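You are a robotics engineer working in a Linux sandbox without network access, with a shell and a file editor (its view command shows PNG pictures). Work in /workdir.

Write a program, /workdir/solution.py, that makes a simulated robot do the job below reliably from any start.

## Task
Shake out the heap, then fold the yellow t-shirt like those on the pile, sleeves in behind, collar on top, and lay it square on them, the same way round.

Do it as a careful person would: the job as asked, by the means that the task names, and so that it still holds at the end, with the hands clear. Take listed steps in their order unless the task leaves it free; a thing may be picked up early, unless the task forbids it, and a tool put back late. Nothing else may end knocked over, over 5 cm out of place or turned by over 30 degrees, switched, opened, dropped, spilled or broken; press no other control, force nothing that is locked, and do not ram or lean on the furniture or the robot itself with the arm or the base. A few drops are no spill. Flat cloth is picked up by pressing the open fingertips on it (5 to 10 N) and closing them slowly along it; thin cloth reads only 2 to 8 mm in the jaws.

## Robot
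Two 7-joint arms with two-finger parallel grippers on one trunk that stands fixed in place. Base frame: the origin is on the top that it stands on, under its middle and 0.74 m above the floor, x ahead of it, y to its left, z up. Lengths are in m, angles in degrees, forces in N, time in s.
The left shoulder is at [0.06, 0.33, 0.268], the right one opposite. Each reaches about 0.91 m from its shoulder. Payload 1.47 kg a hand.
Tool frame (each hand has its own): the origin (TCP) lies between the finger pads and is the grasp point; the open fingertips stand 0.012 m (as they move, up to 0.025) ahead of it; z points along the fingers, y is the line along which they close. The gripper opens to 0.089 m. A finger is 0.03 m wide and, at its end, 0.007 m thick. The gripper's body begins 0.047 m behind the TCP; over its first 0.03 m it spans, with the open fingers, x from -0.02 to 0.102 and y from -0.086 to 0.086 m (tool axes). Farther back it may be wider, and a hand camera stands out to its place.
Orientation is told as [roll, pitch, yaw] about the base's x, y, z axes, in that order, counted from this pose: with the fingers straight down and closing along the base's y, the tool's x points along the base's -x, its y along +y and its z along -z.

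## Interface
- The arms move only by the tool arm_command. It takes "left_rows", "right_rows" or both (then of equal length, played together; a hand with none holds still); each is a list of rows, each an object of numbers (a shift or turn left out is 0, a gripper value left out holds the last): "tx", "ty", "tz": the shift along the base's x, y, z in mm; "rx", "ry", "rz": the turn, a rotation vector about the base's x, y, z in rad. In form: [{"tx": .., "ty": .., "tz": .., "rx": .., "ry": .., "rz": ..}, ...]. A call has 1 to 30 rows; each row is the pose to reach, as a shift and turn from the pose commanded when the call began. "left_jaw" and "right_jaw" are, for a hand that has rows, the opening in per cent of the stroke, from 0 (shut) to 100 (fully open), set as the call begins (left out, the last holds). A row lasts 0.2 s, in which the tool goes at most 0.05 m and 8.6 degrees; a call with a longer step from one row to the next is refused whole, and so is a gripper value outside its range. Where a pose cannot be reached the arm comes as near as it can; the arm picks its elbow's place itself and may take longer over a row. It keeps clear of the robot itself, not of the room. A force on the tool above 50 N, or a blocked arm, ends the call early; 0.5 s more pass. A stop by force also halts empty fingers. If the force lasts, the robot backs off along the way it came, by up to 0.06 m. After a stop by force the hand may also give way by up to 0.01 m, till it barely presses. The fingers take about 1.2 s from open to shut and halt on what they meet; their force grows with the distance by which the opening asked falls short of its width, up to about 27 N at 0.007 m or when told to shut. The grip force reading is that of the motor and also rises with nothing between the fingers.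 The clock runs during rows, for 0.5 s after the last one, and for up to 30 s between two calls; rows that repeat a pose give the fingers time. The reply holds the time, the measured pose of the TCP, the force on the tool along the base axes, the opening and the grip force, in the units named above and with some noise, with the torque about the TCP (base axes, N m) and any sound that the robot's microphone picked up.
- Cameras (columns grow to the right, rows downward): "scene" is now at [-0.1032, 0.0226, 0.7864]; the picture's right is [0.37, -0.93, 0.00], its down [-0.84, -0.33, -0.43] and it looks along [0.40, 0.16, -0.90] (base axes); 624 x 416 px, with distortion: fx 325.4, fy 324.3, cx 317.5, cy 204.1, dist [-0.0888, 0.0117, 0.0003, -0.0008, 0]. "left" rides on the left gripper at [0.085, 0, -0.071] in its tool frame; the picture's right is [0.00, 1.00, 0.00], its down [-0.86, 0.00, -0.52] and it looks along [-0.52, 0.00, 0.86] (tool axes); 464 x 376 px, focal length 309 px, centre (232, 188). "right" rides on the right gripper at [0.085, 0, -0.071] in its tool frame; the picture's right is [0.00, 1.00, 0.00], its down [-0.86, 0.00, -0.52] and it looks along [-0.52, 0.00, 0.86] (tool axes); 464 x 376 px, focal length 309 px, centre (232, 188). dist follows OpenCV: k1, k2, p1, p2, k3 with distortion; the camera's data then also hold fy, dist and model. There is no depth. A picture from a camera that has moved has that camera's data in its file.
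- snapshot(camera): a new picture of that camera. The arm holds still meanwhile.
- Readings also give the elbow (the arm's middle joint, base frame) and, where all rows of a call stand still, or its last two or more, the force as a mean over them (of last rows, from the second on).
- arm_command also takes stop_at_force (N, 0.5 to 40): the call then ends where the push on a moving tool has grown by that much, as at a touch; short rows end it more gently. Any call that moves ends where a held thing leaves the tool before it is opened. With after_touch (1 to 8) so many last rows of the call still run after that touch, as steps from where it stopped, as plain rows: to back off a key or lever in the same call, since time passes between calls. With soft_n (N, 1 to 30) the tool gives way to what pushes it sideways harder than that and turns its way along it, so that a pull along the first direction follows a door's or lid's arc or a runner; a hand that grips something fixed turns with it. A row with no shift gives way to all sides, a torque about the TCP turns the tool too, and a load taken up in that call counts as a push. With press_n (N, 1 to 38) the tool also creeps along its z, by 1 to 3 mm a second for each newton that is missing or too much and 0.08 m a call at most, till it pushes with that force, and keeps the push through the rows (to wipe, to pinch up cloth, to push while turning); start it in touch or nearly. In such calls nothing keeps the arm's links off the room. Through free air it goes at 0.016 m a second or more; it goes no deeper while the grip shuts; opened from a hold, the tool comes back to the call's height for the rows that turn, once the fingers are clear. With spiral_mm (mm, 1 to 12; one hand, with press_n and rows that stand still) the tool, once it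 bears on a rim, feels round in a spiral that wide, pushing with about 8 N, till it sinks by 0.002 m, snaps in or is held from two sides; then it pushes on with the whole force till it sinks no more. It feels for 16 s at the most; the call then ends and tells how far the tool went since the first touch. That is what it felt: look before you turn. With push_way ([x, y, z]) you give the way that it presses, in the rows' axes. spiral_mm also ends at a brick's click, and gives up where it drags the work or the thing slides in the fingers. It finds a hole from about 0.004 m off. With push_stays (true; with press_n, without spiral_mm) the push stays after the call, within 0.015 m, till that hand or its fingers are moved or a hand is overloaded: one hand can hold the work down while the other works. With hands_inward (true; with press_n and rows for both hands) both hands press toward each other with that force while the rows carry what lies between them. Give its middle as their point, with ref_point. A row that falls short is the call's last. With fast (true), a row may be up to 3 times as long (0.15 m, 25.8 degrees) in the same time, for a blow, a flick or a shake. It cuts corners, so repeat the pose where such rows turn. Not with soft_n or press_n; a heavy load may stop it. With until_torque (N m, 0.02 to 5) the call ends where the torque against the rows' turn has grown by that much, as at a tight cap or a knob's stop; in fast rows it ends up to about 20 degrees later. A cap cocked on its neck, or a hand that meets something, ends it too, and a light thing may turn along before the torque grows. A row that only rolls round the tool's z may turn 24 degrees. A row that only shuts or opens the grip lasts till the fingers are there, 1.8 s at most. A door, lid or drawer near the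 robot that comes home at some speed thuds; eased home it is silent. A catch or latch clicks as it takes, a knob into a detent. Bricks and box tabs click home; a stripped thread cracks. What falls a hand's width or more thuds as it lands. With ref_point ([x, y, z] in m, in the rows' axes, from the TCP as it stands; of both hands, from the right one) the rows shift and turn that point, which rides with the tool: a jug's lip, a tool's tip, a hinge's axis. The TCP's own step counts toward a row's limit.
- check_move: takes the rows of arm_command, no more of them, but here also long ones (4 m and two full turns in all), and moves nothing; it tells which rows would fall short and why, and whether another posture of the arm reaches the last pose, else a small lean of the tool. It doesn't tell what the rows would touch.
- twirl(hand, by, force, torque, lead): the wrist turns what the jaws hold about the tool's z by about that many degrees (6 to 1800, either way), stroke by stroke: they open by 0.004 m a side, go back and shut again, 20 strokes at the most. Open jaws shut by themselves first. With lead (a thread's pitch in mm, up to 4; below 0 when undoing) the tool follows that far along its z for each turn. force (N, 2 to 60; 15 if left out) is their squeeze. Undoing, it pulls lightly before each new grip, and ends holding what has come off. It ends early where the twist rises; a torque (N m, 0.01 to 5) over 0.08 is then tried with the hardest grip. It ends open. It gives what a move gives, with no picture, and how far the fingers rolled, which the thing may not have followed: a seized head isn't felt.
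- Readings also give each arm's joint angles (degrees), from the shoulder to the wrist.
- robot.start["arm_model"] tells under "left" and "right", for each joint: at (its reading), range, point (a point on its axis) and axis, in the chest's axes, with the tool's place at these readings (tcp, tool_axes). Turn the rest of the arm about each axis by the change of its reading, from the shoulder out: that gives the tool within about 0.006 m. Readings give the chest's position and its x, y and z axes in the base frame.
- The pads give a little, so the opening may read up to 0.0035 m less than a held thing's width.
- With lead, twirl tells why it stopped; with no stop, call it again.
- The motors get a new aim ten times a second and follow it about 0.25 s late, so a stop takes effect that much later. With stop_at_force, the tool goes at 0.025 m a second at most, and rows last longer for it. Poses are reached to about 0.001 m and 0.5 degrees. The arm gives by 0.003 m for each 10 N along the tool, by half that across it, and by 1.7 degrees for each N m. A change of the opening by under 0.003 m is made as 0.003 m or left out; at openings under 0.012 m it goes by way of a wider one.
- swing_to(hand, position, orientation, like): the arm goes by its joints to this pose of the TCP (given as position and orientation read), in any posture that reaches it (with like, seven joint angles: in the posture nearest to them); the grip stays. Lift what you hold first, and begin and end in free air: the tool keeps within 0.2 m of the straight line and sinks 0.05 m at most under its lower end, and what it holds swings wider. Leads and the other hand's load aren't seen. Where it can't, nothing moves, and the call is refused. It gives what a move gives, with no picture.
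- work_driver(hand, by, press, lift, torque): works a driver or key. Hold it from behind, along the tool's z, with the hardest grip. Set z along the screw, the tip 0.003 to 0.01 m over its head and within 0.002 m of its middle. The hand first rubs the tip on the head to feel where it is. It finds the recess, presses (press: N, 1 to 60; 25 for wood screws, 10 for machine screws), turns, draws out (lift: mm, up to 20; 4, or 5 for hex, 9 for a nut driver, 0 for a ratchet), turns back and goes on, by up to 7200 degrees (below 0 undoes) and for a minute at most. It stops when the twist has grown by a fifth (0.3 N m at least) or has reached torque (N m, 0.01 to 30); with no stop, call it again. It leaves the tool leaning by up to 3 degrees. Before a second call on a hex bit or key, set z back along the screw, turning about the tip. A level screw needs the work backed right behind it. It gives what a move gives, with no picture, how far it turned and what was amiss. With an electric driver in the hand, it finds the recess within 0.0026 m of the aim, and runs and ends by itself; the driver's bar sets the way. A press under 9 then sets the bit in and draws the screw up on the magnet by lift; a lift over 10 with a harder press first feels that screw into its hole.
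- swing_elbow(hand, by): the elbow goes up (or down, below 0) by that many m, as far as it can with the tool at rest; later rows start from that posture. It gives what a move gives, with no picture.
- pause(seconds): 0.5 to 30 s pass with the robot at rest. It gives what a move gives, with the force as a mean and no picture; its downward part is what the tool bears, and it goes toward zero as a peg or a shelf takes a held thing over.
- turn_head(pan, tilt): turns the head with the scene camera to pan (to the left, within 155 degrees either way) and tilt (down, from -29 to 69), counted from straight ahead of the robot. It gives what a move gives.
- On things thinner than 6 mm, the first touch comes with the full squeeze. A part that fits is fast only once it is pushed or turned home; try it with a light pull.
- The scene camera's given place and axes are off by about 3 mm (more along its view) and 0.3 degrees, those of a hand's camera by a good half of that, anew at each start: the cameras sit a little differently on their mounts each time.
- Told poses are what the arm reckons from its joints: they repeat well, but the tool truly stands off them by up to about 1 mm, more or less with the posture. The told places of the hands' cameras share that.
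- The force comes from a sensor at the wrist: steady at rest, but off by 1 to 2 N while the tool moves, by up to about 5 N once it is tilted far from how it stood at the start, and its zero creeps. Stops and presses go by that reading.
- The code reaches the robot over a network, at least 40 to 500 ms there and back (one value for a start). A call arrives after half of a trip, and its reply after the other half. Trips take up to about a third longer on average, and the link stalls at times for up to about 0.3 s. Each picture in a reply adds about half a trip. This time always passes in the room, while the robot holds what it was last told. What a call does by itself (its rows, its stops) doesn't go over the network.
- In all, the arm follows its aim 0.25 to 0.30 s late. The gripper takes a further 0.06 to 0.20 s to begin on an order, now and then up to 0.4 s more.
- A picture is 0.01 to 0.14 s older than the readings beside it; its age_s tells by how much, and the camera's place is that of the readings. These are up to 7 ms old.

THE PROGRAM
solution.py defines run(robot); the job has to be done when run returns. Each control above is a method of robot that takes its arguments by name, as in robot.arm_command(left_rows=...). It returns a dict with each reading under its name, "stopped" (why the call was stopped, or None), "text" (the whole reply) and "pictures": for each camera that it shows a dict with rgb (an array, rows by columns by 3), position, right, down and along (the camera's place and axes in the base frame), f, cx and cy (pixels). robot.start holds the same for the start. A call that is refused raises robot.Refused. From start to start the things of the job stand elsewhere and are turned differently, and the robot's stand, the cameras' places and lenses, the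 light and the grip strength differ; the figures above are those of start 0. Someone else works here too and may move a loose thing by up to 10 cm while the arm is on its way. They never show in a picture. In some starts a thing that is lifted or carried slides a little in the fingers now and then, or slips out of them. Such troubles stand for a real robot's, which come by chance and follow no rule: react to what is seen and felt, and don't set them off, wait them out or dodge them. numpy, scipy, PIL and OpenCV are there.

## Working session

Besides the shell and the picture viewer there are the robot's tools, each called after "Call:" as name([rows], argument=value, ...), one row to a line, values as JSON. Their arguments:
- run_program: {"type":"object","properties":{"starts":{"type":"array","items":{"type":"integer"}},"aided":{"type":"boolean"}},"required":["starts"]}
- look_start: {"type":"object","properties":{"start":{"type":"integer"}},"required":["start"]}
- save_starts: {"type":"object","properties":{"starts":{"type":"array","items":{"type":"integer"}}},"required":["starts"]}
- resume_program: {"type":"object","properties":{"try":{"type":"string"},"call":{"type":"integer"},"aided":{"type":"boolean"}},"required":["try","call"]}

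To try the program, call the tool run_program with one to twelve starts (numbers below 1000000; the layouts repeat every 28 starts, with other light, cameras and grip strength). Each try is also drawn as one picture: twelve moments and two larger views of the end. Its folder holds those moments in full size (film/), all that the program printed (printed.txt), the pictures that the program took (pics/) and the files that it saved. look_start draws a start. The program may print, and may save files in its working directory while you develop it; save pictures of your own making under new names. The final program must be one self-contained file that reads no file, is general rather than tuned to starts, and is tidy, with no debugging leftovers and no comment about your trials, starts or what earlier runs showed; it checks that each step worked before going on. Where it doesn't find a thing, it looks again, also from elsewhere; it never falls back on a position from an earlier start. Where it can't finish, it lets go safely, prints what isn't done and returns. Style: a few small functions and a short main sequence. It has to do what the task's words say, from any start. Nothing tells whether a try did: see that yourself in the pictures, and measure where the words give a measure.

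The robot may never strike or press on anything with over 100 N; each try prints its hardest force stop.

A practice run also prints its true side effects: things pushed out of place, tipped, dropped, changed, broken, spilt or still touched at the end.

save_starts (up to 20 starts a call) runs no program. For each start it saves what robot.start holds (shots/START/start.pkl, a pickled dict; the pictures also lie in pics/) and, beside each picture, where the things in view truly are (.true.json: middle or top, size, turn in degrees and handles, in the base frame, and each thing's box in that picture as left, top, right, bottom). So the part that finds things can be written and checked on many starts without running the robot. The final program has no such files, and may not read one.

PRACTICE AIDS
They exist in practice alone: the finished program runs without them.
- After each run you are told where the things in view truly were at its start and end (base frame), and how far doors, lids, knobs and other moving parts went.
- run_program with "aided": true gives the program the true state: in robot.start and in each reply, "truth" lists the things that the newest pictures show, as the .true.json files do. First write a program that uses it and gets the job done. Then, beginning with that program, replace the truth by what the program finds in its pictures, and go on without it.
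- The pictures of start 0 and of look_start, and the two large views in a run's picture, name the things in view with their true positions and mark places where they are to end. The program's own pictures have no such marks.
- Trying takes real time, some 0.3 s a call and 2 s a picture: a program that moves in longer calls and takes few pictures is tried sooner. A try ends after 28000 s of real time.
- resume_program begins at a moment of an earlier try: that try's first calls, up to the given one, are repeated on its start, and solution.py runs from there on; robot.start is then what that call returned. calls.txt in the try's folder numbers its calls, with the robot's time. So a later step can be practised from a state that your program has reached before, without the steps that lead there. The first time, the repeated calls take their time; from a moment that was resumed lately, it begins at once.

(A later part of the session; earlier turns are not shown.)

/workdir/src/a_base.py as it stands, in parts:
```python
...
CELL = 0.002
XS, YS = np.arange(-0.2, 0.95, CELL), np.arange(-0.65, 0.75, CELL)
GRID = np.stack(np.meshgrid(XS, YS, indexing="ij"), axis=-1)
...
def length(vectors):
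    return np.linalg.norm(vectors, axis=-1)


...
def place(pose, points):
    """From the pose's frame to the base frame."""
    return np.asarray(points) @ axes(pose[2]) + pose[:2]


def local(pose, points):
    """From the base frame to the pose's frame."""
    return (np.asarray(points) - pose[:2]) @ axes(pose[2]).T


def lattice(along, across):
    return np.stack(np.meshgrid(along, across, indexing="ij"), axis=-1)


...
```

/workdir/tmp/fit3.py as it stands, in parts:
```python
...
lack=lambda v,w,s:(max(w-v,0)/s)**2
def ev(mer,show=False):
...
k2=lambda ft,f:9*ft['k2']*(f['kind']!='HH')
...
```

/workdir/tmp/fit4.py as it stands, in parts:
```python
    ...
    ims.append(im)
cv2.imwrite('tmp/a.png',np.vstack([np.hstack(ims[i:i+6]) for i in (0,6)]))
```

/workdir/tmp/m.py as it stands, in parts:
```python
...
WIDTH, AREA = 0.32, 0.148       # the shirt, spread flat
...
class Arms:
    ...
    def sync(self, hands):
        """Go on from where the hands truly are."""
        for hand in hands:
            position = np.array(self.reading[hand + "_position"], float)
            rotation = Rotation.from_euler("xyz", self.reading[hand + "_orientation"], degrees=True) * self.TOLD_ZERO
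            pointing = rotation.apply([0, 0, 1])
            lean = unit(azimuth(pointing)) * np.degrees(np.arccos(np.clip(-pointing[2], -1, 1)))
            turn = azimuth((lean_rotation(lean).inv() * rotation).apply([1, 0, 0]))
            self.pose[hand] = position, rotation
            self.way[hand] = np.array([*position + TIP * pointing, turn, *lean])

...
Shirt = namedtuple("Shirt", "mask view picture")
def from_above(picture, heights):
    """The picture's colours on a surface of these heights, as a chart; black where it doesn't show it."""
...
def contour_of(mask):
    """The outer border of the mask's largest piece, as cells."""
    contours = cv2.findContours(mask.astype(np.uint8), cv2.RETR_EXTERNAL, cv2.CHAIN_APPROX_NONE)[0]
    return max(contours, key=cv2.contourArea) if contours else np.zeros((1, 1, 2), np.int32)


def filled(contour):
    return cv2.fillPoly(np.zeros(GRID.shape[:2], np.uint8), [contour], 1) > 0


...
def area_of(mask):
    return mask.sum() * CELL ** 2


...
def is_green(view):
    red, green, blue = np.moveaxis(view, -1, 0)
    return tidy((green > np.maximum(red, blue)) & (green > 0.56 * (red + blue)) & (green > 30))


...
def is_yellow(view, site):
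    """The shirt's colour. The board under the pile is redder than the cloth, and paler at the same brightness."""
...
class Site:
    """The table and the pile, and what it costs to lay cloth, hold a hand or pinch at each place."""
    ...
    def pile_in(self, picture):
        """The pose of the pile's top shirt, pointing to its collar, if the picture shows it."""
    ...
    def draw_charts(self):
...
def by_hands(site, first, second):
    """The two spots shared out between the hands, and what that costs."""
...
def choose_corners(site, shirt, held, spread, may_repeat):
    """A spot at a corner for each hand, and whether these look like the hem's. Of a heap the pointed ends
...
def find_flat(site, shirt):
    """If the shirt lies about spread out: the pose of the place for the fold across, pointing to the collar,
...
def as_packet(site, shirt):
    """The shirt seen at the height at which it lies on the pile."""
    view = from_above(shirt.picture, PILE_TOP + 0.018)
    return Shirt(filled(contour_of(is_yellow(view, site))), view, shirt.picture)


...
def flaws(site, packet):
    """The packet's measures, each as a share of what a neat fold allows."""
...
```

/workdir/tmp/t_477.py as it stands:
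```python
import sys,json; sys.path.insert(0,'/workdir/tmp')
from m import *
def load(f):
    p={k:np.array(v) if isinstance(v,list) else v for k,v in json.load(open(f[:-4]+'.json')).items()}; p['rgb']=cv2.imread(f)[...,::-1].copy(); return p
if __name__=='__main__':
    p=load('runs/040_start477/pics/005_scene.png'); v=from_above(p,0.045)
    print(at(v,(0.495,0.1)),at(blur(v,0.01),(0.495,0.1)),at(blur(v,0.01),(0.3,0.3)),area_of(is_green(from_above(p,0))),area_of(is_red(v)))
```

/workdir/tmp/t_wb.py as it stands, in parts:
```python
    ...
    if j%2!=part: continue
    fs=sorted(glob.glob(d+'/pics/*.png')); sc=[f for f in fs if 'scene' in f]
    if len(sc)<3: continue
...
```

Call:
run_program(starts=[488,489,490,491,492,493,494,495,496,497,498,499])

```text
start 488: the program ran to its end; ended at 272 s after 128 calls; force stops 0; side effects: none; picture: runs/041_start488/film.png
truly, at the start (base frame, m): yellow t-shirt middle [0.288, 0.046, 0.028], its own corners (two of the hem, then the upper outer ends) [[0.34, 0.007, 0.002], [0.345, 0.099, 0.002], [0.326, 0.135, 0.001], [0.299, -0.046, 0.001]], the middle of its top edge [0.202, 0.102, 0.002], 21% lying open; folded red t-shirt middle [0.521, 0.14, 0.039], turned 43.0 degrees; folded blue t-shirt middle [0.521, 0.154, 0.018], turned 41.0 degrees; bamboo board middle [0.519, 0.147, 0.004], turned 42.0 degrees
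truly, at the end (base frame, m): yellow t-shirt middle [0.525, 0.133, 0.061], its own corners (two of the hem, then the upper outer ends) [[0.451, 0.196, 0.051], [0.482, 0.214, 0.051], [0.479, 0.12, 0.05], [0.536, 0.18, 0.059]], the middle of its top edge [0.448, 0.219, 0.051], 28% lying open
Done: the shirt lies folded on the pile.

start 489: the program ran to its end; ended at 251 s after 128 calls; force stops 0; side effects: none; picture: runs/041_start489/film.png
truly, at the start (base frame, m): yellow t-shirt middle [0.161, 0.086, 0.028], its own corners (two of the hem, then the upper outer ends) [[0.182, 0.024, 0.002], [0.238, 0.097, 0.002], [0.243, 0.138, 0.001], [0.118, 0.004, 0.001]], the middle of its top edge [0.122, 0.181, 0.002], 21% lying open; folded red t-shirt middle [0.477, 0.183, 0.039], turned 46.0 degrees; folded blue t-shirt middle [0.475, 0.196, 0.018], turned 44.0 degrees; bamboo board middle [0.475, 0.19, 0.004], turned 45.0 degrees
truly, at the end (base frame, m): yellow t-shirt middle [0.479, 0.18, 0.061], its own corners (two of the hem, then the upper outer ends) [[0.41, 0.232, 0.051], [0.445, 0.271, 0.051], [0.433, 0.171, 0.05], [0.485, 0.231, 0.06]], the middle of its top edge [0.394, 0.26, 0.05], 29% lying open
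Done: the shirt lies folded on the pile.

start 490: the program ran to its end; ended at 263 s after 127 calls; force stops 0; side effects: none; picture: runs/041_start490/film.png
truly, at the start (base frame, m): yellow t-shirt middle [0.365, 0.04, 0.028], its own corners (two of the hem, then the upper outer ends) [[0.416, -0.001, 0.002], [0.424, 0.091, 0.002], [0.407, 0.128, 0.001], [0.373, -0.053, 0.001]], the middle of its top edge [0.281, 0.099, 0.002], 21% lying open; folded red t-shirt middle [0.597, 0.171, 0.039], turned 46.0 degrees; folded blue t-shirt middle [0.595, 0.184, 0.018], turned 43.0 degrees; bamboo board middle [0.595, 0.178, 0.004], turned 45.0 degrees
truly, at the end (base frame, m): yellow t-shirt middle [0.602, 0.167, 0.061], its own corners (two of the hem, then the upper outer ends) [[0.525, 0.222, 0.06], [0.563, 0.249, 0.051], [0.565, 0.154, 0.051], [0.585, 0.179, 0.055]], the middle of its top edge [0.517, 0.244, 0.051], 29% lying open
Done: the shirt lies folded on the pile.

start 491: the program ran to its end; ended at 275 s after 128 calls; force stops 0; side effects: none; picture: runs/041_start491/film.png
truly, at the start (base frame, m): yellow t-shirt middle [0.321, 0.035, 0.028], its own corners (two of the hem, then the upper outer ends) [[0.338, -0.029, 0.002], [0.398, 0.04, 0.002], [0.406, 0.08, 0.001], [0.273, -0.045, 0.001]], the middle of its top edge [0.288, 0.131, 0.002], 21% lying open; folded red t-shirt middle [0.567, 0.201, 0.039], turned 53.0 degrees; folded blue t-shirt middle [0.559, 0.211, 0.018], turned 50.0 degrees; bamboo board middle [0.564, 0.208, 0.004], turned 52.0 degrees
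truly, at the end (base frame, m): yellow t-shirt middle [0.576, 0.196, 0.06], its own corners (two of the hem, then the upper outer ends) [[0.499, 0.246, 0.053], [0.531, 0.266, 0.051], [0.534, 0.183, 0.051], [0.575, 0.242, 0.058]], the middle of its top edge [0.481, 0.263, 0.051], 29% lying open
Done: the shirt lies folded on the pile.

start 492: the program ran to its end; ended at 375 s after 153 calls; force stops 0; side effects: none; picture: runs/041_start492/film.png
truly, at the start (base frame, m): yellow t-shirt middle [0.48, 0.184, 0.028], its own corners (two of the hem, then the upper outer ends) [[0.545, 0.172, 0.002], [0.508, 0.256, 0.002], [0.475, 0.28, 0.001], [0.532, 0.106, 0.001]], the middle of its top edge [0.379, 0.194, 0.002], 20% lying open; folded red t-shirt middle [0.511, 0.462, 0.039], turned 93.0 degrees; folded blue t-shirt middle [0.498, 0.467, 0.018], turned 91.0 degrees; bamboo board middle [0.504, 0.465, 0.004], turned 92.0 degrees
truly, at the end (base frame, m): yellow t-shirt middle [0.506, 0.457, 0.061], its own corners (two of the hem, then the upper outer ends) [[0.431, 0.378, 0.059], [0.424, 0.469, 0.063], [0.463, 0.43, 0.05], [0.492, 0.492, 0.061]], the middle of its top edge [0.397, 0.439, 0.049], 28% lying open
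Done: the shirt lies folded on the pile.

start 493: the program ran to its end; ended at 284 s after 126 calls; force stops 0; side effects: none; picture: runs/041_start493/film.png
truly, at the start (base frame, m): yellow t-shirt middle [0.394, 0.033, 0.028], its own corners (two of the hem, then the upper outer ends) [[0.417, -0.028, 0.002], [0.47, 0.047, 0.002], [0.473, 0.088, 0.001], [0.355, -0.052, 0.001]], the middle of its top edge [0.35, 0.125, 0.002], 20% lying open; folded red t-shirt middle [0.616, 0.203, 0.039], turned 76.0 degrees; folded blue t-shirt middle [0.611, 0.215, 0.018], turned 74.0 degrees; bamboo board middle [0.611, 0.208, 0.004], turned 75.0 degrees
truly, at the end (base frame, m): yellow t-shirt middle [0.622, 0.2, 0.061], its own corners (two of the hem, then the upper outer ends) [[0.548, 0.228, 0.058], [0.553, 0.283, 0.06], [0.591, 0.179, 0.051], [0.583, 0.259, 0.056]], the middle of its top edge [0.509, 0.229, 0.051], 30% lying open
Done: the shirt lies folded on the pile.

start 494: the program ran to its end; ended at 246 s after 128 calls; force stops 0; side effects: none; picture: runs/041_start494/film.png
truly, at the start (base frame, m): yellow t-shirt middle [0.305, 0.151, 0.028], its own corners (two of the hem, then the upper outer ends) [[0.344, 0.098, 0.002], [0.375, 0.185, 0.002], [0.367, 0.225, 0.001], [0.29, 0.058, 0.001]], the middle of its top edge [0.239, 0.228, 0.002], 20% lying open; folded red t-shirt middle [0.573, 0.233, 0.039], turned 27.0 degrees; folded blue t-shirt middle [0.575, 0.244, 0.018], turned 25.0 degrees; bamboo board middle [0.573, 0.24, 0.004], turned 26.0 degrees
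truly, at the end (base frame, m): yellow t-shirt middle [0.575, 0.227, 0.061], its own corners (two of the hem, then the upper outer ends) [[0.518, 0.313, 0.051], [0.567, 0.309, 0.051], [0.54, 0.219, 0.05], [0.592, 0.284, 0.059]], the middle of its top edge [0.526, 0.329, 0.052], 29% lying open
Done: the shirt lies folded on the pile.

start 495: the program ran to its end; ended at 1664 s after 829 calls; force stops 0; side effects: none; picture: runs/041_start495/film.png
truly, at the start (base frame, m): yellow t-shirt middle [0.131, 0.019, 0.028], its own corners (two of the hem, then the upper outer ends) [[0.184, -0.021, 0.002], [0.189, 0.071, 0.002], [0.17, 0.107, 0.001], [0.143, -0.074, 0.001]], the middle of its top edge [0.046, 0.074, 0.002], 21% lying open; folded red t-shirt middle [0.361, 0.139, 0.039], turned 37.0 degrees; folded blue t-shirt middle [0.365, 0.156, 0.018], turned 35.0 degrees; bamboo board middle [0.359, 0.146, 0.004], turned 36.0 degrees
truly, at the end (base frame, m): yellow t-shirt middle [0.328, 0.176, 0.028], its own corners (two of the hem, then the upper outer ends) [[0.4, 0.323, 0.002], [0.402, 0.284, 0.042], [0.393, -0.043, 0.009], [0.266, 0.276, 0.001]], the middle of its top edge [0.185, 0.077, 0.007], 59% lying open
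Trying again: the fingers did not catch the cloth
Trying again: the fingers did not catch the cloth
Trying again: the fingers did not catch the cloth
Trying again: the fingers did not catch the cloth
Trying again: the fingers did not catch the cloth
Trying again: the hands cannot get to the cloth
Trying again: the hands cannot get to the cloth
Not done: the shirt could not be folded

start 496: the program ran to its end; ended at 284 s after 127 calls; force stops 0; side effects: none; picture: runs/041_start496/film.png
truly, at the start (base frame, m): yellow t-shirt middle [0.484, -0.093, 0.028], its own corners (two of the hem, then the upper outer ends) [[0.545, -0.119, 0.002], [0.527, -0.029, 0.002], [0.5, 0.002, 0.001], [0.518, -0.18, 0.001]], the middle of its top edge [0.388, -0.061, 0.002], 20% lying open; folded red t-shirt middle [0.524, 0.258, 0.039], turned 84.0 degrees; folded blue t-shirt middle [0.515, 0.272, 0.018], turned 81.0 degrees; bamboo board middle [0.518, 0.262, 0.004], turned 82.0 degrees
truly, at the end (base frame, m): yellow t-shirt middle [0.529, 0.26, 0.062], its own corners (two of the hem, then the upper outer ends) [[0.444, 0.259, 0.056], [0.457, 0.295, 0.062], [0.494, 0.23, 0.051], [0.51, 0.293, 0.059]], the middle of its top edge [0.414, 0.269, 0.051], 29% lying open
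Done: the shirt lies folded on the pile.

start 497: the program ran to its end; ended at 254 s after 128 calls; force stops 0; side effects: none; picture: runs/041_start497/film.png
truly, at the start (base frame, m): yellow t-shirt middle [0.36, 0.02, 0.028], its own corners (two of the hem, then the upper outer ends) [[0.37, -0.044, 0.002], [0.437, 0.018, 0.002], [0.449, 0.057, 0.001], [0.303, -0.054, 0.001]], the middle of its top edge [0.336, 0.12, 0.002], 20% lying open; folded red t-shirt middle [0.56, 0.171, 0.039], turned 33.0 degrees; folded blue t-shirt middle [0.563, 0.186, 0.018], turned 30.0 degrees; bamboo board middle [0.559, 0.179, 0.004], turned 32.0 degrees
truly, at the end (base frame, m): yellow t-shirt middle [0.567, 0.168, 0.06], its own corners (two of the hem, then the upper outer ends) [[0.509, 0.227, 0.054], [0.552, 0.244, 0.056], [0.516, 0.18, 0.051], [0.59, 0.22, 0.059]], the middle of its top edge [0.495, 0.268, 0.051], 30% lying open
Done: the shirt lies folded on the pile.

start 498: the program ran to its end; ended at 303 s after 126 calls; force stops 0; side effects: none; picture: runs/041_start498/film.png
truly, at the start (base frame, m): yellow t-shirt middle [0.255, -0.014, 0.028], its own corners (two of the hem, then the upper outer ends) [[0.292, -0.068, 0.002], [0.325, 0.017, 0.002], [0.319, 0.058, 0.001], [0.237, -0.106, 0.001]], the middle of its top edge [0.19, 0.065, 0.002], 21% lying open; folded red t-shirt middle [0.464, 0.116, 0.039], turned 23.0 degrees; folded blue t-shirt middle [0.465, 0.125, 0.018], turned 20.0 degrees; bamboo board middle [0.464, 0.124, 0.004], turned 22.0 degrees
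truly, at the end (base frame, m): yellow t-shirt middle [0.464, 0.112, 0.061], its own corners (two of the hem, then the upper outer ends) [[0.414, 0.19, 0.051], [0.467, 0.189, 0.063], [0.416, 0.125, 0.062], [0.487, 0.143, 0.051]], the middle of its top edge [0.42, 0.216, 0.051], 28% lying open
Done: the shirt lies folded on the pile.

start 499: the program ran to its end; ended at 261 s after 127 calls; force stops 0; side effects: none; picture: runs/041_start499/film.png
truly, at the start (base frame, m): yellow t-shirt middle [0.5, -0.009, 0.028], its own corners (two of the hem, then the upper outer ends) [[0.563, -0.026, 0.002], [0.534, 0.06, 0.002], [0.503, 0.087, 0.001], [0.545, -0.091, 0.001]], the middle of its top edge [0.4, 0.01, 0.002], 20% lying open; folded red t-shirt middle [0.516, 0.275, 0.039], turned 81.0 degrees; folded blue t-shirt middle [0.507, 0.289, 0.018], turned 78.0 degrees; bamboo board middle [0.51, 0.28, 0.004], turned 79.0 degrees
truly, at the end (base frame, m): yellow t-shirt middle [0.517, 0.27, 0.059], its own corners (two of the hem, then the upper outer ends) [[0.434, 0.278, 0.051], [0.43, 0.33, 0.051], [0.462, 0.245, 0.051], [0.502, 0.327, 0.061]], the middle of its top edge [0.401, 0.279, 0.05], 29% lying open
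Done: the shirt lies folded on the pile.
```

```bash
cd /workdir && cat > tmp/fpack.py <<'EOF'
import sys; sys.path.insert(0,'/workdir/tmp')
from t_477 import *
import glob
ims=[]
for d in sorted(glob.glob('runs/'+sys.argv[1])):
    fs=sorted(glob.glob(d+'/pics/*.png')); sc=[f for f in fs if 'scene' in f]; hs=[f for f in fs[3:] if 'scene' not in f]
    s=Site.__new__(Site); s.barred=[]; p=load(sc[1]); s.table=filled(cv2.convexHull(contour_of(is_green(from_above(p,0)))))
    piles=[x for x in (s.pile_in(load(f)) if abs(load(f)['along'][2])>0.95 and length(load(f)['position'][2]-0.42+np.zeros(1))<0.01 else None for f in hs) if x is not None]
    s.pile=piles[0]; s.draw_charts(); p=load(hs[-1]); pk=as_packet(s,Shirt(None,None,p))
    try: f=flaws(s,pk)
    except Exception as e: f={'x':9}
    pts=local(s.pile,GRID[pk.mask])
    print(d[5:],{k:round(float(v),2) for k,v in f.items()},'size %.3f x %.3f'%tuple(np.ptp(pts,axis=0)))
    P=place(s.pile,lattice(np.arange(0.16,-0.16,-0.001),np.arange(0.15,-0.15,-0.001)))
    r=np.dstack([P,np.full(P.shape[:2],0.066)])-p['position']; a=r@p['along']
    im=cv2.remap(p['rgb'],(p['cx']+p['f']*(r@p['right'])/a).astype(np.float32),(p['cy']+p['f']*(r@p['down'])/a).astype(np.float32),cv2.INTER_CUBIC)[...,::-1].copy()
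    cv2.rectangle(im,(150-94,160-114),(150+94,160+114),(255,255,255),1); cv2.putText(im,d[-3:],(4,16),0,0.6,(255,255,255),2); ims.append(im)
ims+=[ims[0]*0]*(-len(ims)%4)
cv2.imwrite('tmp/a.png',np.vstack([np.hstack(ims[i:i+4]) for i in range(0,len(ims),4)]))
EOF
python3 tmp/fpack.py '041*'
```

```text
041_start488 {'edges': 0.39, 'size': 0.28, 'cloth sticking out': 0.35, 'corners': 0.35, 'collar': 0.43, 'wrinkles': 0.49} size 0.228 x 0.191
041_start489 {'edges': 0.54, 'size': 0.44, 'cloth sticking out': 0.37, 'corners': 0.55, 'collar': 0.45, 'wrinkles': 0.26} size 0.225 x 0.192
041_start490 {'edges': 0.44, 'size': 0.32, 'cloth sticking out': 0.28, 'corners': 0.2, 'collar': 0.45, 'wrinkles': 0.54} size 0.224 x 0.196
041_start491 {'edges': 0.39, 'size': 0.24, 'cloth sticking out': 0.25, 'corners': 0.36, 'collar': 0.43, 'wrinkles': 0.49} size 0.230 x 0.196
041_start492 {'edges': 0.72, 'size': 0.6, 'cloth sticking out': 0.65, 'corners': 0.76, 'collar': 0.63, 'wrinkles': 0.56} size 0.231 x 0.192
041_start493 {'edges': 0.26, 'size': 0.26, 'cloth sticking out': 0.38, 'corners': 0.46, 'collar': 0.43, 'wrinkles': 0.57} size 0.233 x 0.194
041_start494 {'edges': 0.61, 'size': 0.45, 'cloth sticking out': 0.34, 'corners': 0.41, 'collar': 0.48, 'wrinkles': 0.53} size 0.226 x 0.193
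041_start495 {'edges': 4.44, 'size': 7.17, 'cloth sticking out': 6.39, 'corners': 2.17, 'collar': 0.95, 'wrinkles': 2.22} size 0.331 x 0.372
041_start496 {'edges': 0.32, 'size': 0.16, 'cloth sticking out': 0.16, 'corners': 0.42, 'collar': 0.43, 'wrinkles': 0.5} size 0.231 x 0.189
041_start497 {'edges': 0.41, 'size': 0.27, 'cloth sticking out': 0.44, 'corners': 0.42, 'collar': 0.45, 'wrinkles': 0.41} size 0.232 x 0.192
041_start498 {'edges': 0.45, 'size': 0.39, 'cloth sticking out': 0.29, 'corners': 0.32, 'collar': 0.44, 'wrinkles': 0.5} size 0.224 x 0.190
041_start499 {'edges': 0.59, 'size': 0.35, 'cloth sticking out': 0.42, 'corners': 0.54, 'collar': 0.43, 'wrinkles': 0.56} size 0.223 x 0.195
```

View /workdir/tmp/a.png

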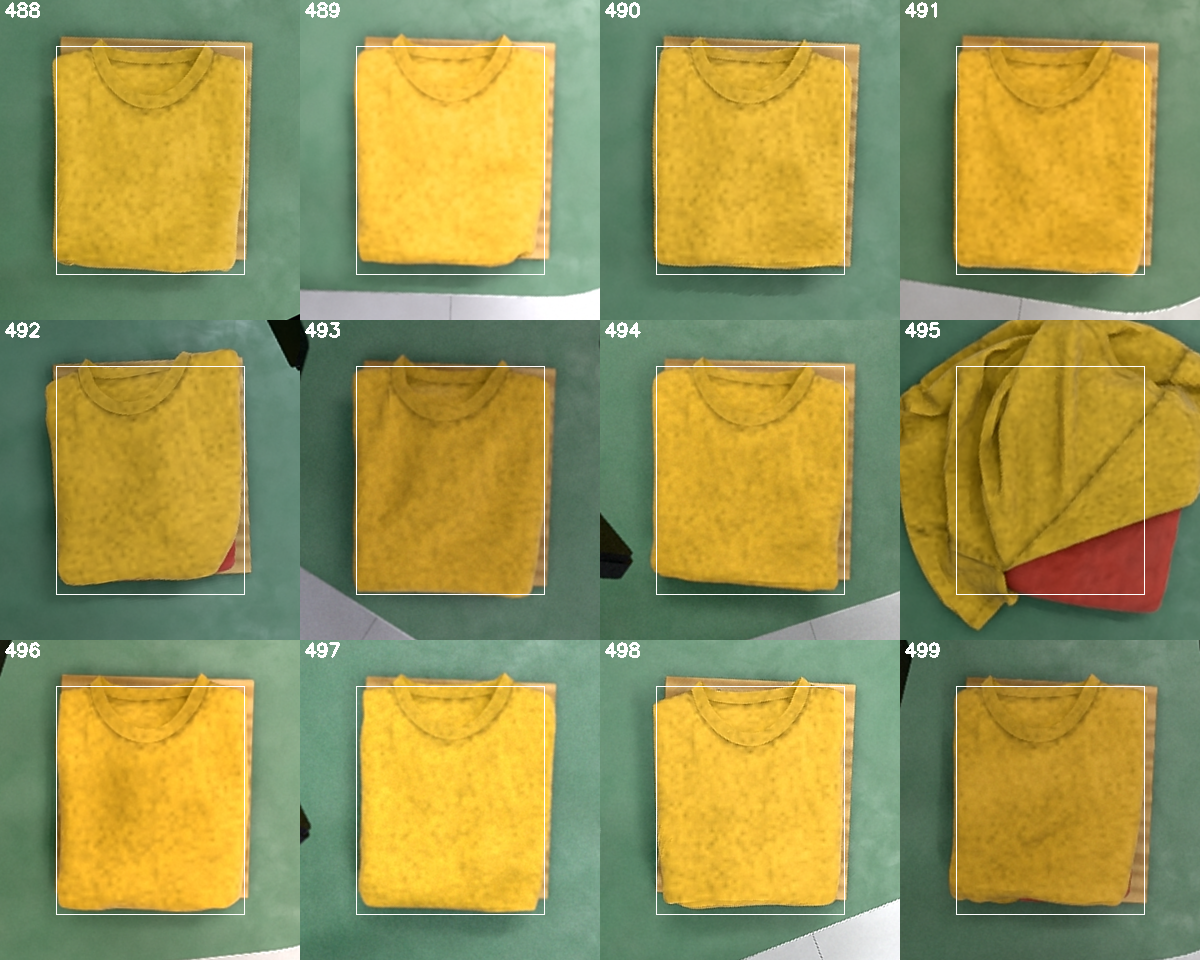

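View /workdir/runs/041_start495/film.png

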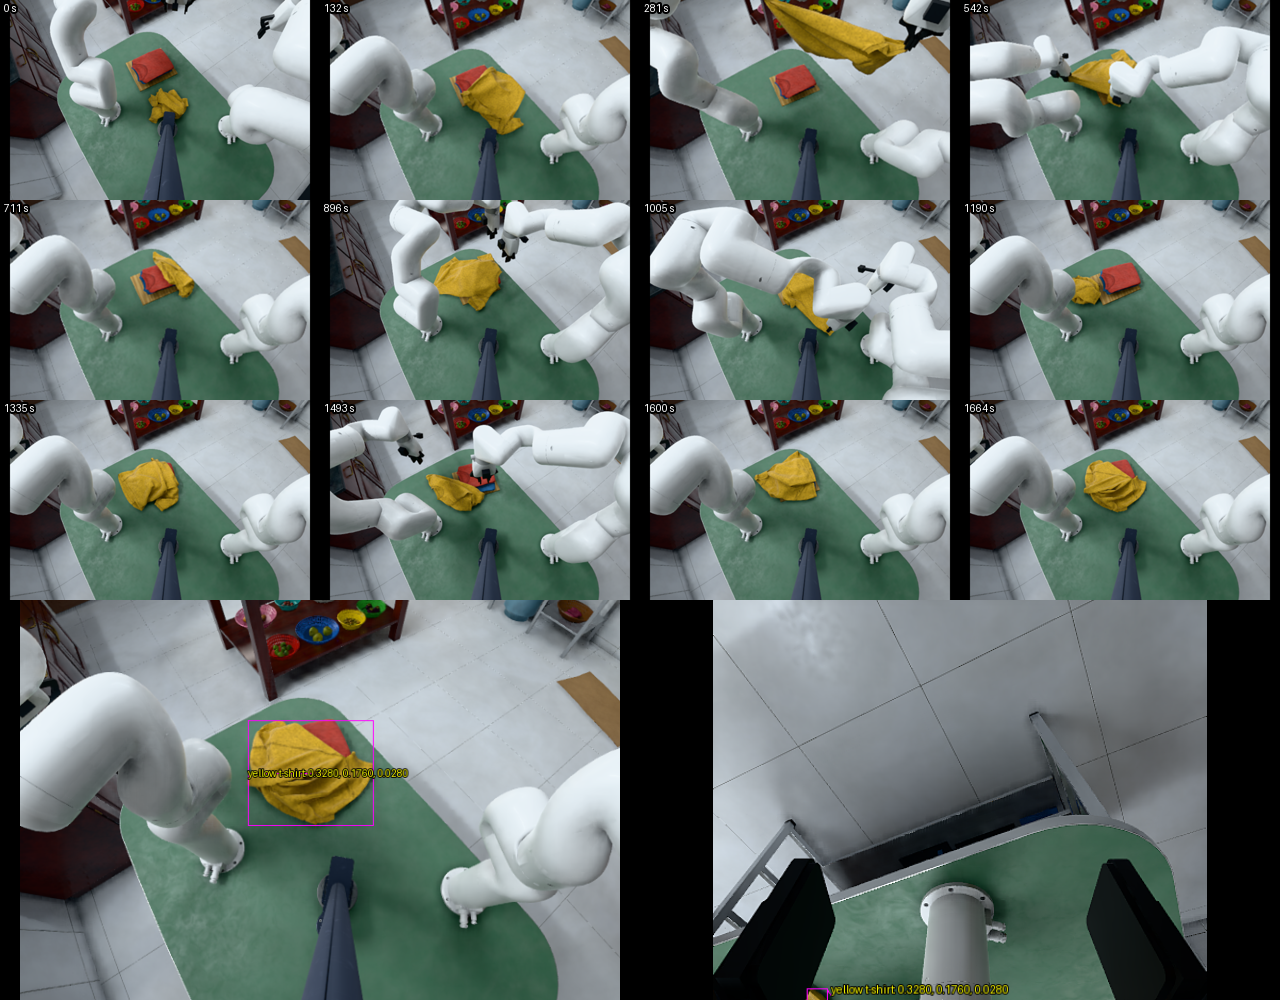

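```bash
cd /workdir && cat > tmp/flooks.py <<'EOF'
import sys; sys.path.insert(0,'/workdir/tmp')
from t_477 import *
import glob
d=glob.glob('runs/'+sys.argv[1])[0]; a,b=int(sys.argv[2]),int(sys.argv[3])
fs=sorted(glob.glob(d+'/pics/*.png')); hs=[f for f in fs[3:] if 'scene' not in f]
ims=[]
for f in hs[a:b]:
    p=load(f); v=from_above(p,0.005)[::-1,::-1]
    i0,j0=len(XS)-int((0.62+0.2)/CELL),len(YS)-int((0.45+0.65)/CELL)
    im=np.ascontiguousarray(v[i0:i0+330,j0:j0+400][...,::-1].astype(np.uint8)); cv2.putText(im,f.split('/')[-1][:-4],(4,16),0,0.6,(255,255,255),2); ims.append(im)
ims+=[ims[0]*0]*(-len(ims)%4)
cv2.imwrite('tmp/a.png',np.vstack([np.hstack(ims[i:i+4]) for i in range(0,len(ims),4)]))
EOF
python3 tmp/flooks.py 041_start495 0 12; grep -n snapshot runs/041_start495/calls.txt | head -30 | tr '\n' ';'; ls -d runs/*_start* | awk -F start '$2%28==19' | tr '\n' ' '
```

```text
4:4 8.6 s snapshot;6:6 11.7 s snapshot;8:8 14.9 s snapshot;10:10 18.9 s snapshot;17:17 30.0 s snapshot;35:35 74.7 s snapshot;37:37 77.7 s snapshot;44:44 88.2 s snapshot;61:61 125.4 s snapshot;63:63 128.8 s snapshot;70:70 140.0 s snapshot;88:88 183.0 s snapshot;90:90 186.4 s snapshot;97:97 197.2 s snapshot;124:124 253.7 s snapshot;126:126 256.2 s snapshot;133:133 266.7 s snapshot;150:150 306.5 s snapshot;152:152 310.1 s snapshot;159:159 321.5 s snapshot;177:177 364.7 s snapshot;179:179 368.0 s snapshot;186:186 380.4 s snapshot;204:204 424.6 s snapshot;206:206 427.9 s snapshot;213:213 440.2 s snapshot;236:236 494.2 s snapshot;238:238 498.3 s snapshot;245:245 509.8 s snapshot;263:263 552.1 s snapshot;runs/012_start19 runs/013_start19 runs/017_start131 runs/021_start19 runs/022_start187 runs/024_start243 runs/030_start299 runs/034_start355 runs/035_start383 runs/036_start411 runs/037_start439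 runs/039_start467 runs/041_start495 
```

View /workdir/tmp/a.png

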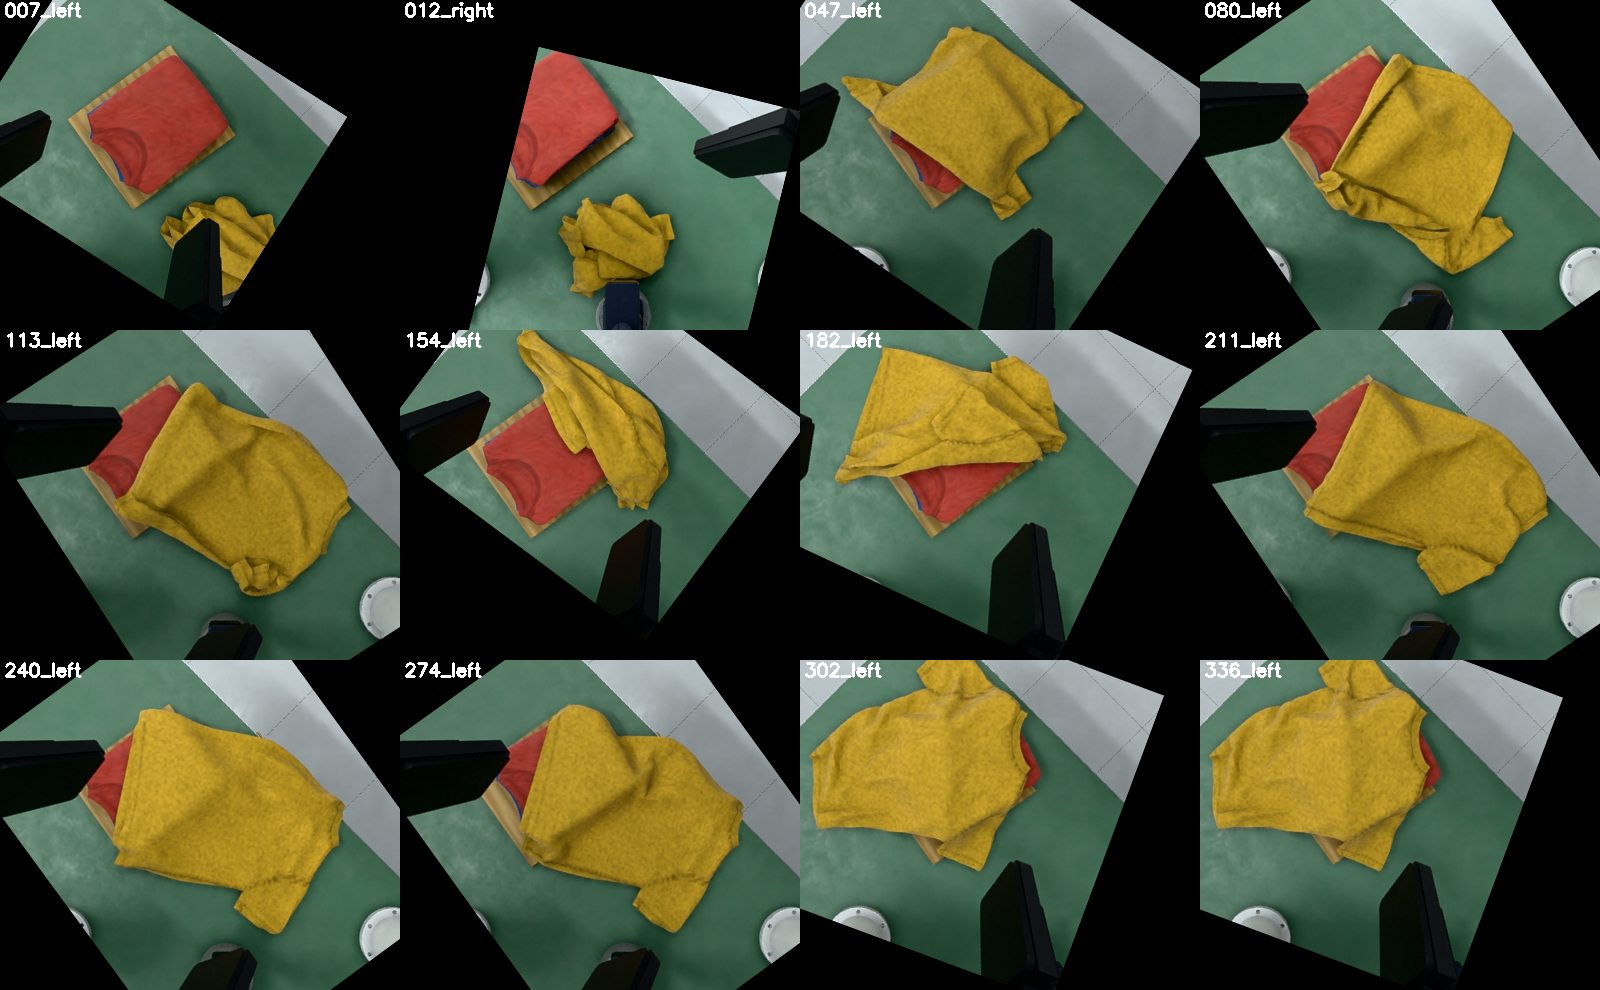

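```bash
cd /workdir && for d in runs/0[2-4]*_start*; do s=${d##*start}; case $((s%28)) in 19) echo $d $((s%28)) $(wc -l < $d/calls.txt) $(tail -1 $d/printed.txt);; esac; done; cat > tmp/t_495.py <<'EOF'
import sys; sys.path.insert(0,'/workdir/tmp')
from t_477 import *
import m,glob
d='runs/041_start495/pics/'
s=Site.__new__(Site); s.barred=[]; sc=sorted(glob.glob(d+'*scene.png')); p=load(sc[1]); s.table=filled(cv2.convexHull(contour_of(is_green(from_above(p,0))))); s.pile=s.pile_in(load(d+'007_left.png')); s.draw_charts(); print(s.pile)
_h=m.hem_likeness
def h(mask,a,b):
    r=_h(mask,a,b); print('   ',a.round(3),b.round(3),round(r,2),round(by_hands(s,a,b)[1],1)); return r
m.hem_likeness=h
ims=[]
for f in ('047_left','080_left','113_left'):
    p=load(d+f+'.png'); v=from_above(p,s.drape+0.005); sh=Shirt(filled(contour_of(is_yellow(v,s))),v,p)
    print(f,area_of(sh.mask)/AREA,find_flat(s,sh)); sp,ish=choose_corners(s,sh,None,True,True); print(sp,ish)
    ims.append(cv2.resize(p['rgb'][...,::-1],None,fx=1.15,fy=1.15,interpolation=cv2.INTER_CUBIC))
cv2.imwrite('tmp/a.png',np.hstack(ims))
EOF
python3 tmp/t_495.py; sed -n 36,64p runs/041_start495/calls.txt | tr '\n' ';'; ls runs/041_start495/pics | grep png | sed -n 1,30p | tr '\n' ' '
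```

```text
runs/021_start19 19 157 Not done
runs/022_start187 19 108 Done: the shirt lies folded on the pile.
runs/024_start243 19 107 Done: the shirt lies folded on the pile.
runs/030_start299 19 141 Done: the shirt lies folded on the pile.
runs/034_start355 19 164 Done: the shirt lies folded on the pile.
runs/035_start383 19 134 Done: the shirt lies folded on the pile.
runs/036_start411 19 357 Done: the shirt lies folded on the pile.
runs/037_start439 19 127 Done: the shirt lies folded on the pile.
runs/039_start467 19 226 Done: the shirt lies folded on the pile.
runs/041_start495 19 826 Not done: the shirt could not be folded
[  0.36692092   0.13537451 128.5       ]
047_left 0.5644054054054054 (None, None)
    [0.462 0.364] [ 0.408 -0.116] 0.15 2.3
    [0.462 0.364] [ 0.222 -0.012] 0.28 0.0
    [0.462 0.364] [0.18  0.044] 0.43 0.0
    [0.462 0.364] [0.562 0.148] 0.47 1.2
    [ 0.408 -0.116] [ 0.222 -0.012] 0.57 2.3
    [ 0.408 -0.116] [0.18  0.044] 0.77 2.3
    [ 0.408 -0.116] [0.562 0.148] 0.76 3.0
    [ 0.222 -0.012] [0.562 0.148] 0.42 0.8
    [0.18  0.044] [0.562 0.148] 0.37 1.0
{'left': array([0.19489899, 0.04161616]), 'right': array([ 0.40385556, -0.10143333])} True
080_left 0.6857027027027027 (None, None)
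    [0.51 0.05] [0.252 0.2  ] 0.87 6.4
    [0.51 0.05] [ 0.148 -0.176] 0.48 5.4
    [0.51 0.05] [ 0.364 -0.176] 0.86 5.9
    [0.51 0.05] [ 0.072 -0.052] 0.33 6.4
    [0.51 0.05] [0.188 0.146] 0.77 4.9
    [0.252 0.2  ] [ 0.148 -0.176] 0.48 7.5
    [0.252 0.2  ] [ 0.364 -0.176] 0.42 8.0
    [0.252 0.2  ] [ 0.072 -0.052] 0.81 8.1
    [ 0.148 -0.176] [ 0.364 -0.176] 0.5 7.9
    [ 0.148 -0.176] [0.188 0.146] 0.6 6.0
    [ 0.364 -0.176] [ 0.072 -0.052] 0.7 7.7
    [ 0.364 -0.176] [0.188 0.146] 0.58 6.5
    [ 0.072 -0.052] [0.188 0.146] 0.62 6.7
{'left': array([0.49492398, 0.0465731 ]), 'right': array([ 0.36060331, -0.1625124 ])} True
113_left 0.7421621621621621 (array([ 2.94003787e-01, -4.30382374e-02,  2.40500000e+02]), None)
    [0.514 0.052] [0.272 0.2  ] 0.95 6.1
    [0.514 0.052] [ 0.258 -0.25 ] 0.63 4.1
    [0.514 0.052] [ 0.176 -0.204] 0.5 5.9
    [0.514 0.052] [ 0.094 -0.038] 0.39 5.5
    [0.272 0.2  ] [ 0.258 -0.25 ] 0.36 6.0
    [0.272 0.2  ] [ 0.176 -0.204] 0.51 7.9
    [0.272 0.2  ] [ 0.094 -0.038] 0.81 7.1
    [ 0.258 -0.25 ] [ 0.094 -0.038] 0.79 5.1
{'left': array([0.26877457, 0.18484393]), 'right': array([0.49860241, 0.04908434])} True
36 77.6 s swing_to;37 77.7 s snapshot;38 80.5 s swing_to;39 82.4 s arm_command;40 85.2 s swing_to;41 85.2 s check_move;42 88.0 s swing_to;43 88.1 s check_move;44 88.2 s snapshot;45 89.8 s arm_command;46 91.8 s arm_command;47 94.4 s arm_command;48 99.0 s arm_command;49 100.5 s arm_command;50 101.3 s arm_command;51 104.2 s arm_command;52 107.2 s arm_command;53 109.4 s arm_command;54 114.0 s arm_command;55 116.0 s arm_command;56 117.2 s arm_command;57 118.2 s arm_command;58 119.7 s arm_command;59 122.2 s swing_to;60 125.4 s swing_to;61 125.4 s snapshot;62 128.7 s swing_to;63 128.8 s snapshot;64 132.1 s swing_to;000_left.png 000_right.png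 000_scene.png 005_scene.png 007_left.png 010_scene.png 012_right.png 021_scene.png 045_scene.png 047_left.png 056_scene.png 078_scene.png 080_left.png 089_scene.png 111_scene.png 113_left.png 121_scene.png 152_scene.png 154_left.png 161_scene.png 180_scene.png 182_left.png 189_scene.png 209_scene.png 211_left.png 218_scene.png 238_scene.png 240_left.png 247_scene.png 272_scene.png 
```

View /workdir/tmp/a.png

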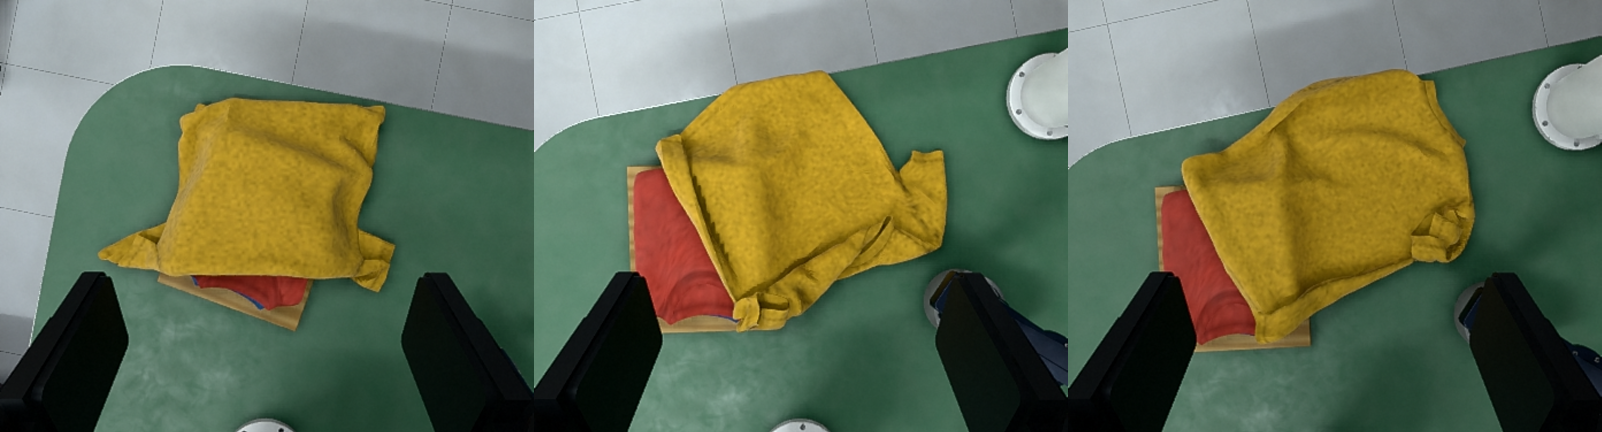

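```bash
cd /workdir && python3 - <<'EOF'
import sys; sys.path.insert(0,'tmp')
import pickle,numpy as np
from collections import defaultdict
G=pickle.load(open('tmp/gen0.pkl','rb'))+pickle.load(open('tmp/gen1.pkl','rb'))
S=defaultdict(list)
for g in G: S[''.join(sorted(x[0] for x in g['prev']))].append(g['span'])
for k,v in S.items(): print(k,len(v),np.histogram(v,[0,0.28,0.32,0.35,0.37,0.39,0.41,0.43,0.45,0.47,0.5,0.7])[0])
exec(open('tmp/fit3.py').read().split("print('now'")[0])
sp={g['name']:g['span'] for g in G}
for lo,hi in ((0.39,0.7),(0.39,0.45),(0.38,0.45),(0.4,0.45),(0.37,0.45)):
  for p in (0,2,4,8):
    k1=lambda ft:ft['k1_short']+ft['k1_mid']+ft['k1_long']
    print(lo,hi,p,ev(lambda ft,c,f:20*max(ft['old']+0.17*ft['outfar4']+0.35*(ft['sym']-1),0.62)-lack(-c,-3,2.5)+1.5*ft['trust']-k2(ft,f)-p*k1(ft)*(lo<sp[f['name']]<hi)))
EOF
```

```text
SS 156 [  1   2   0   0   2   4  38 101   5   3   0]
HH 181 [ 35 146   0   0   0   0   0   0   0   0   0]
NS 30 [12 17  1  0  0  0  0  0  0  0  0]
HN 29 [ 1  0  2  1  2  7  3 10  2  1  0]
?S 20 [1 2 5 3 3 4 1 1 0 0 0]
HS 57 [ 0  8 25  6  2  0  2  0  4  8  2]
?H 17 [2 7 1 4 0 1 0 2 0 0 0]
?N 6 [2 1 1 0 1 0 1 0 0 0 0]
?? 11 [2 1 2 0 1 1 0 3 1 0 0]
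0.39 0.7 0 ({'SS': '16/16', 'SS1': '140/140', 'HH1': '118/143', 'HH': '20/23', 'NS': '18/21', 'HSside': '22/30', 'HN': '15/24'}, '102/130', [0.66, 1.03, 1.03, 1.73, 1.73])
0.39 0.7 2 ({'SS': '16/16', 'SS1': '140/140', 'HH1': '118/143', 'HH': '20/23', 'NS': '18/21', 'HSside': '22/30', 'HN': '10/24'}, '97/130', [2.36, 2.59, 2.66, 2.69, 2.87])
0.39 0.7 4 ({'SS': '16/16', 'SS1': '140/140', 'HH1': '118/143', 'HH': '20/23', 'NS': '18/21', 'HSside': '22/30', 'HN': '2/24'}, '88/130', [2.36, 2.59, 2.69, 2.87, 3.04])
0.39 0.7 8 ({'SS': '16/16', 'SS1': '140/140', 'HH1': '118/143', 'HH': '20/23', 'NS': '18/21', 'HSside': '22/30', 'HN': '1/24'}, '87/130', [2.36, 2.59, 2.69, 2.87, 3.04])
0.39 0.45 0 ({'SS': '16/16', 'SS1': '140/140', 'HH1': '118/143', 'HH': '20/23', 'NS': '18/21', 'HSside': '22/30', 'HN': '15/24'}, '102/130', [0.66, 1.03, 1.03, 1.73, 1.73])
0.39 0.45 2 ({'SS': '16/16', 'SS1': '140/140', 'HH1': '118/143', 'HH': '20/23', 'NS': '18/21', 'HSside': '22/30', 'HN': '10/24'}, '97/130', [1.79, 2.08, 2.36, 2.59, 2.66])
0.39 0.45 4 ({'SS': '16/16', 'SS1': '140/140', 'HH1': '118/143', 'HH': '20/23', 'NS': '18/21', 'HSside': '22/30', 'HN': '4/24'}, '90/130', [1.79, 2.08, 2.36, 2.59, 2.69])
0.39 0.45 8 ({'SS': '16/16', 'SS1': '140/140', 'HH1': '118/143', 'HH': '20/23', 'NS': '18/21', 'HSside': '22/30', 'HN': '3/24'}, '89/130', [1.79, 2.08, 2.36, 2.59, 2.69])
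0.38 0.45 0 ({'SS': '16/16', 'SS1': '140/140', 'HH1': '118/143', 'HH': '20/23', 'NS': '18/21', 'HSside': '22/30', 'HN': '15/24'}, '102/130', [0.66, 1.03, 1.03, 1.73, 1.73])
0.38 0.45 2 ({'SS': '16/16', 'SS1': '140/140', 'HH1': '118/143', 'HH': '20/23', 'NS': '18/21', 'HSside': '22/30', 'HN': '9/24'}, '96/130', [1.79, 2.08, 2.36, 2.59, 2.66])
0.38 0.45 4 ({'SS': '16/16', 'SS1': '140/140', 'HH1': '118/143', 'HH': '20/23', 'NS': '18/21', 'HSside': '22/30', 'HN': '3/24'}, '89/130', [1.79, 2.08, 2.36, 2.59, 2.69])
0.38 0.45 8 ({'SS': '16/16', 'SS1': '140/140', 'HH1': '118/143', 'HH': '20/23', 'NS': '18/21', 'HSside': '22/30', 'HN': '2/24'}, '88/130', [1.79, 2.08, 2.36, 2.59, 2.69])
0.4 0.45 0 ({'SS': '16/16', 'SS1': '140/140', 'HH1': '118/143', 'HH': '20/23', 'NS': '18/21', 'HSside': '22/30', 'HN': '15/24'}, '102/130', [0.66, 1.03, 1.03, 1.73, 1.73])
0.4 0.45 2 ({'SS': '16/16', 'SS1': '140/140', 'HH1': '118/143', 'HH': '20/23', 'NS': '18/21', 'HSside': '22/30', 'HN': '10/24'}, '97/130', [1.79, 2.08, 2.36, 2.59, 2.66])
0.4 0.45 4 ({'SS': '16/16', 'SS1': '140/140', 'HH1': '118/143', 'HH': '20/23', 'NS': '18/21', 'HSside': '22/30', 'HN': '5/24'}, '91/130', [1.79, 2.08, 2.36, 2.59, 2.69])
0.4 0.45 8 ({'SS': '16/16', 'SS1': '140/140', 'HH1': '118/143', 'HH': '20/23', 'NS': '18/21', 'HSside': '22/30', 'HN': '4/24'}, '90/130', [1.79, 2.08, 2.36, 2.59, 2.69])
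0.37 0.45 0 ({'SS': '16/16', 'SS1': '140/140', 'HH1': '118/143', 'HH': '20/23', 'NS': '18/21', 'HSside': '22/30', 'HN': '15/24'}, '102/130', [0.66, 1.03, 1.03, 1.73, 1.73])
0.37 0.45 2 ({'SS': '16/16', 'SS1': '140/140', 'HH1': '118/143', 'HH': '20/23', 'NS': '18/21', 'HSside': '22/30', 'HN': '9/24'}, '96/130', [1.79, 2.08, 2.36, 2.59, 2.66])
0.37 0.45 4 ({'SS': '16/16', 'SS1': '140/140', 'HH1': '118/143', 'HH': '20/23', 'NS': '18/21', 'HSside': '22/30', 'HN': '3/24'}, '89/130', [1.79, 2.08, 2.36, 2.59, 2.69])
0.37 0.45 8 ({'SS': '16/16', 'SS1': '140/140', 'HH1': '118/143', 'HH': '20/23', 'NS': '18/21', 'HSside': '22/30', 'HN': '2/24'}, '88/130', [1.79, 2.08, 2.36, 2.59, 2.69])
```

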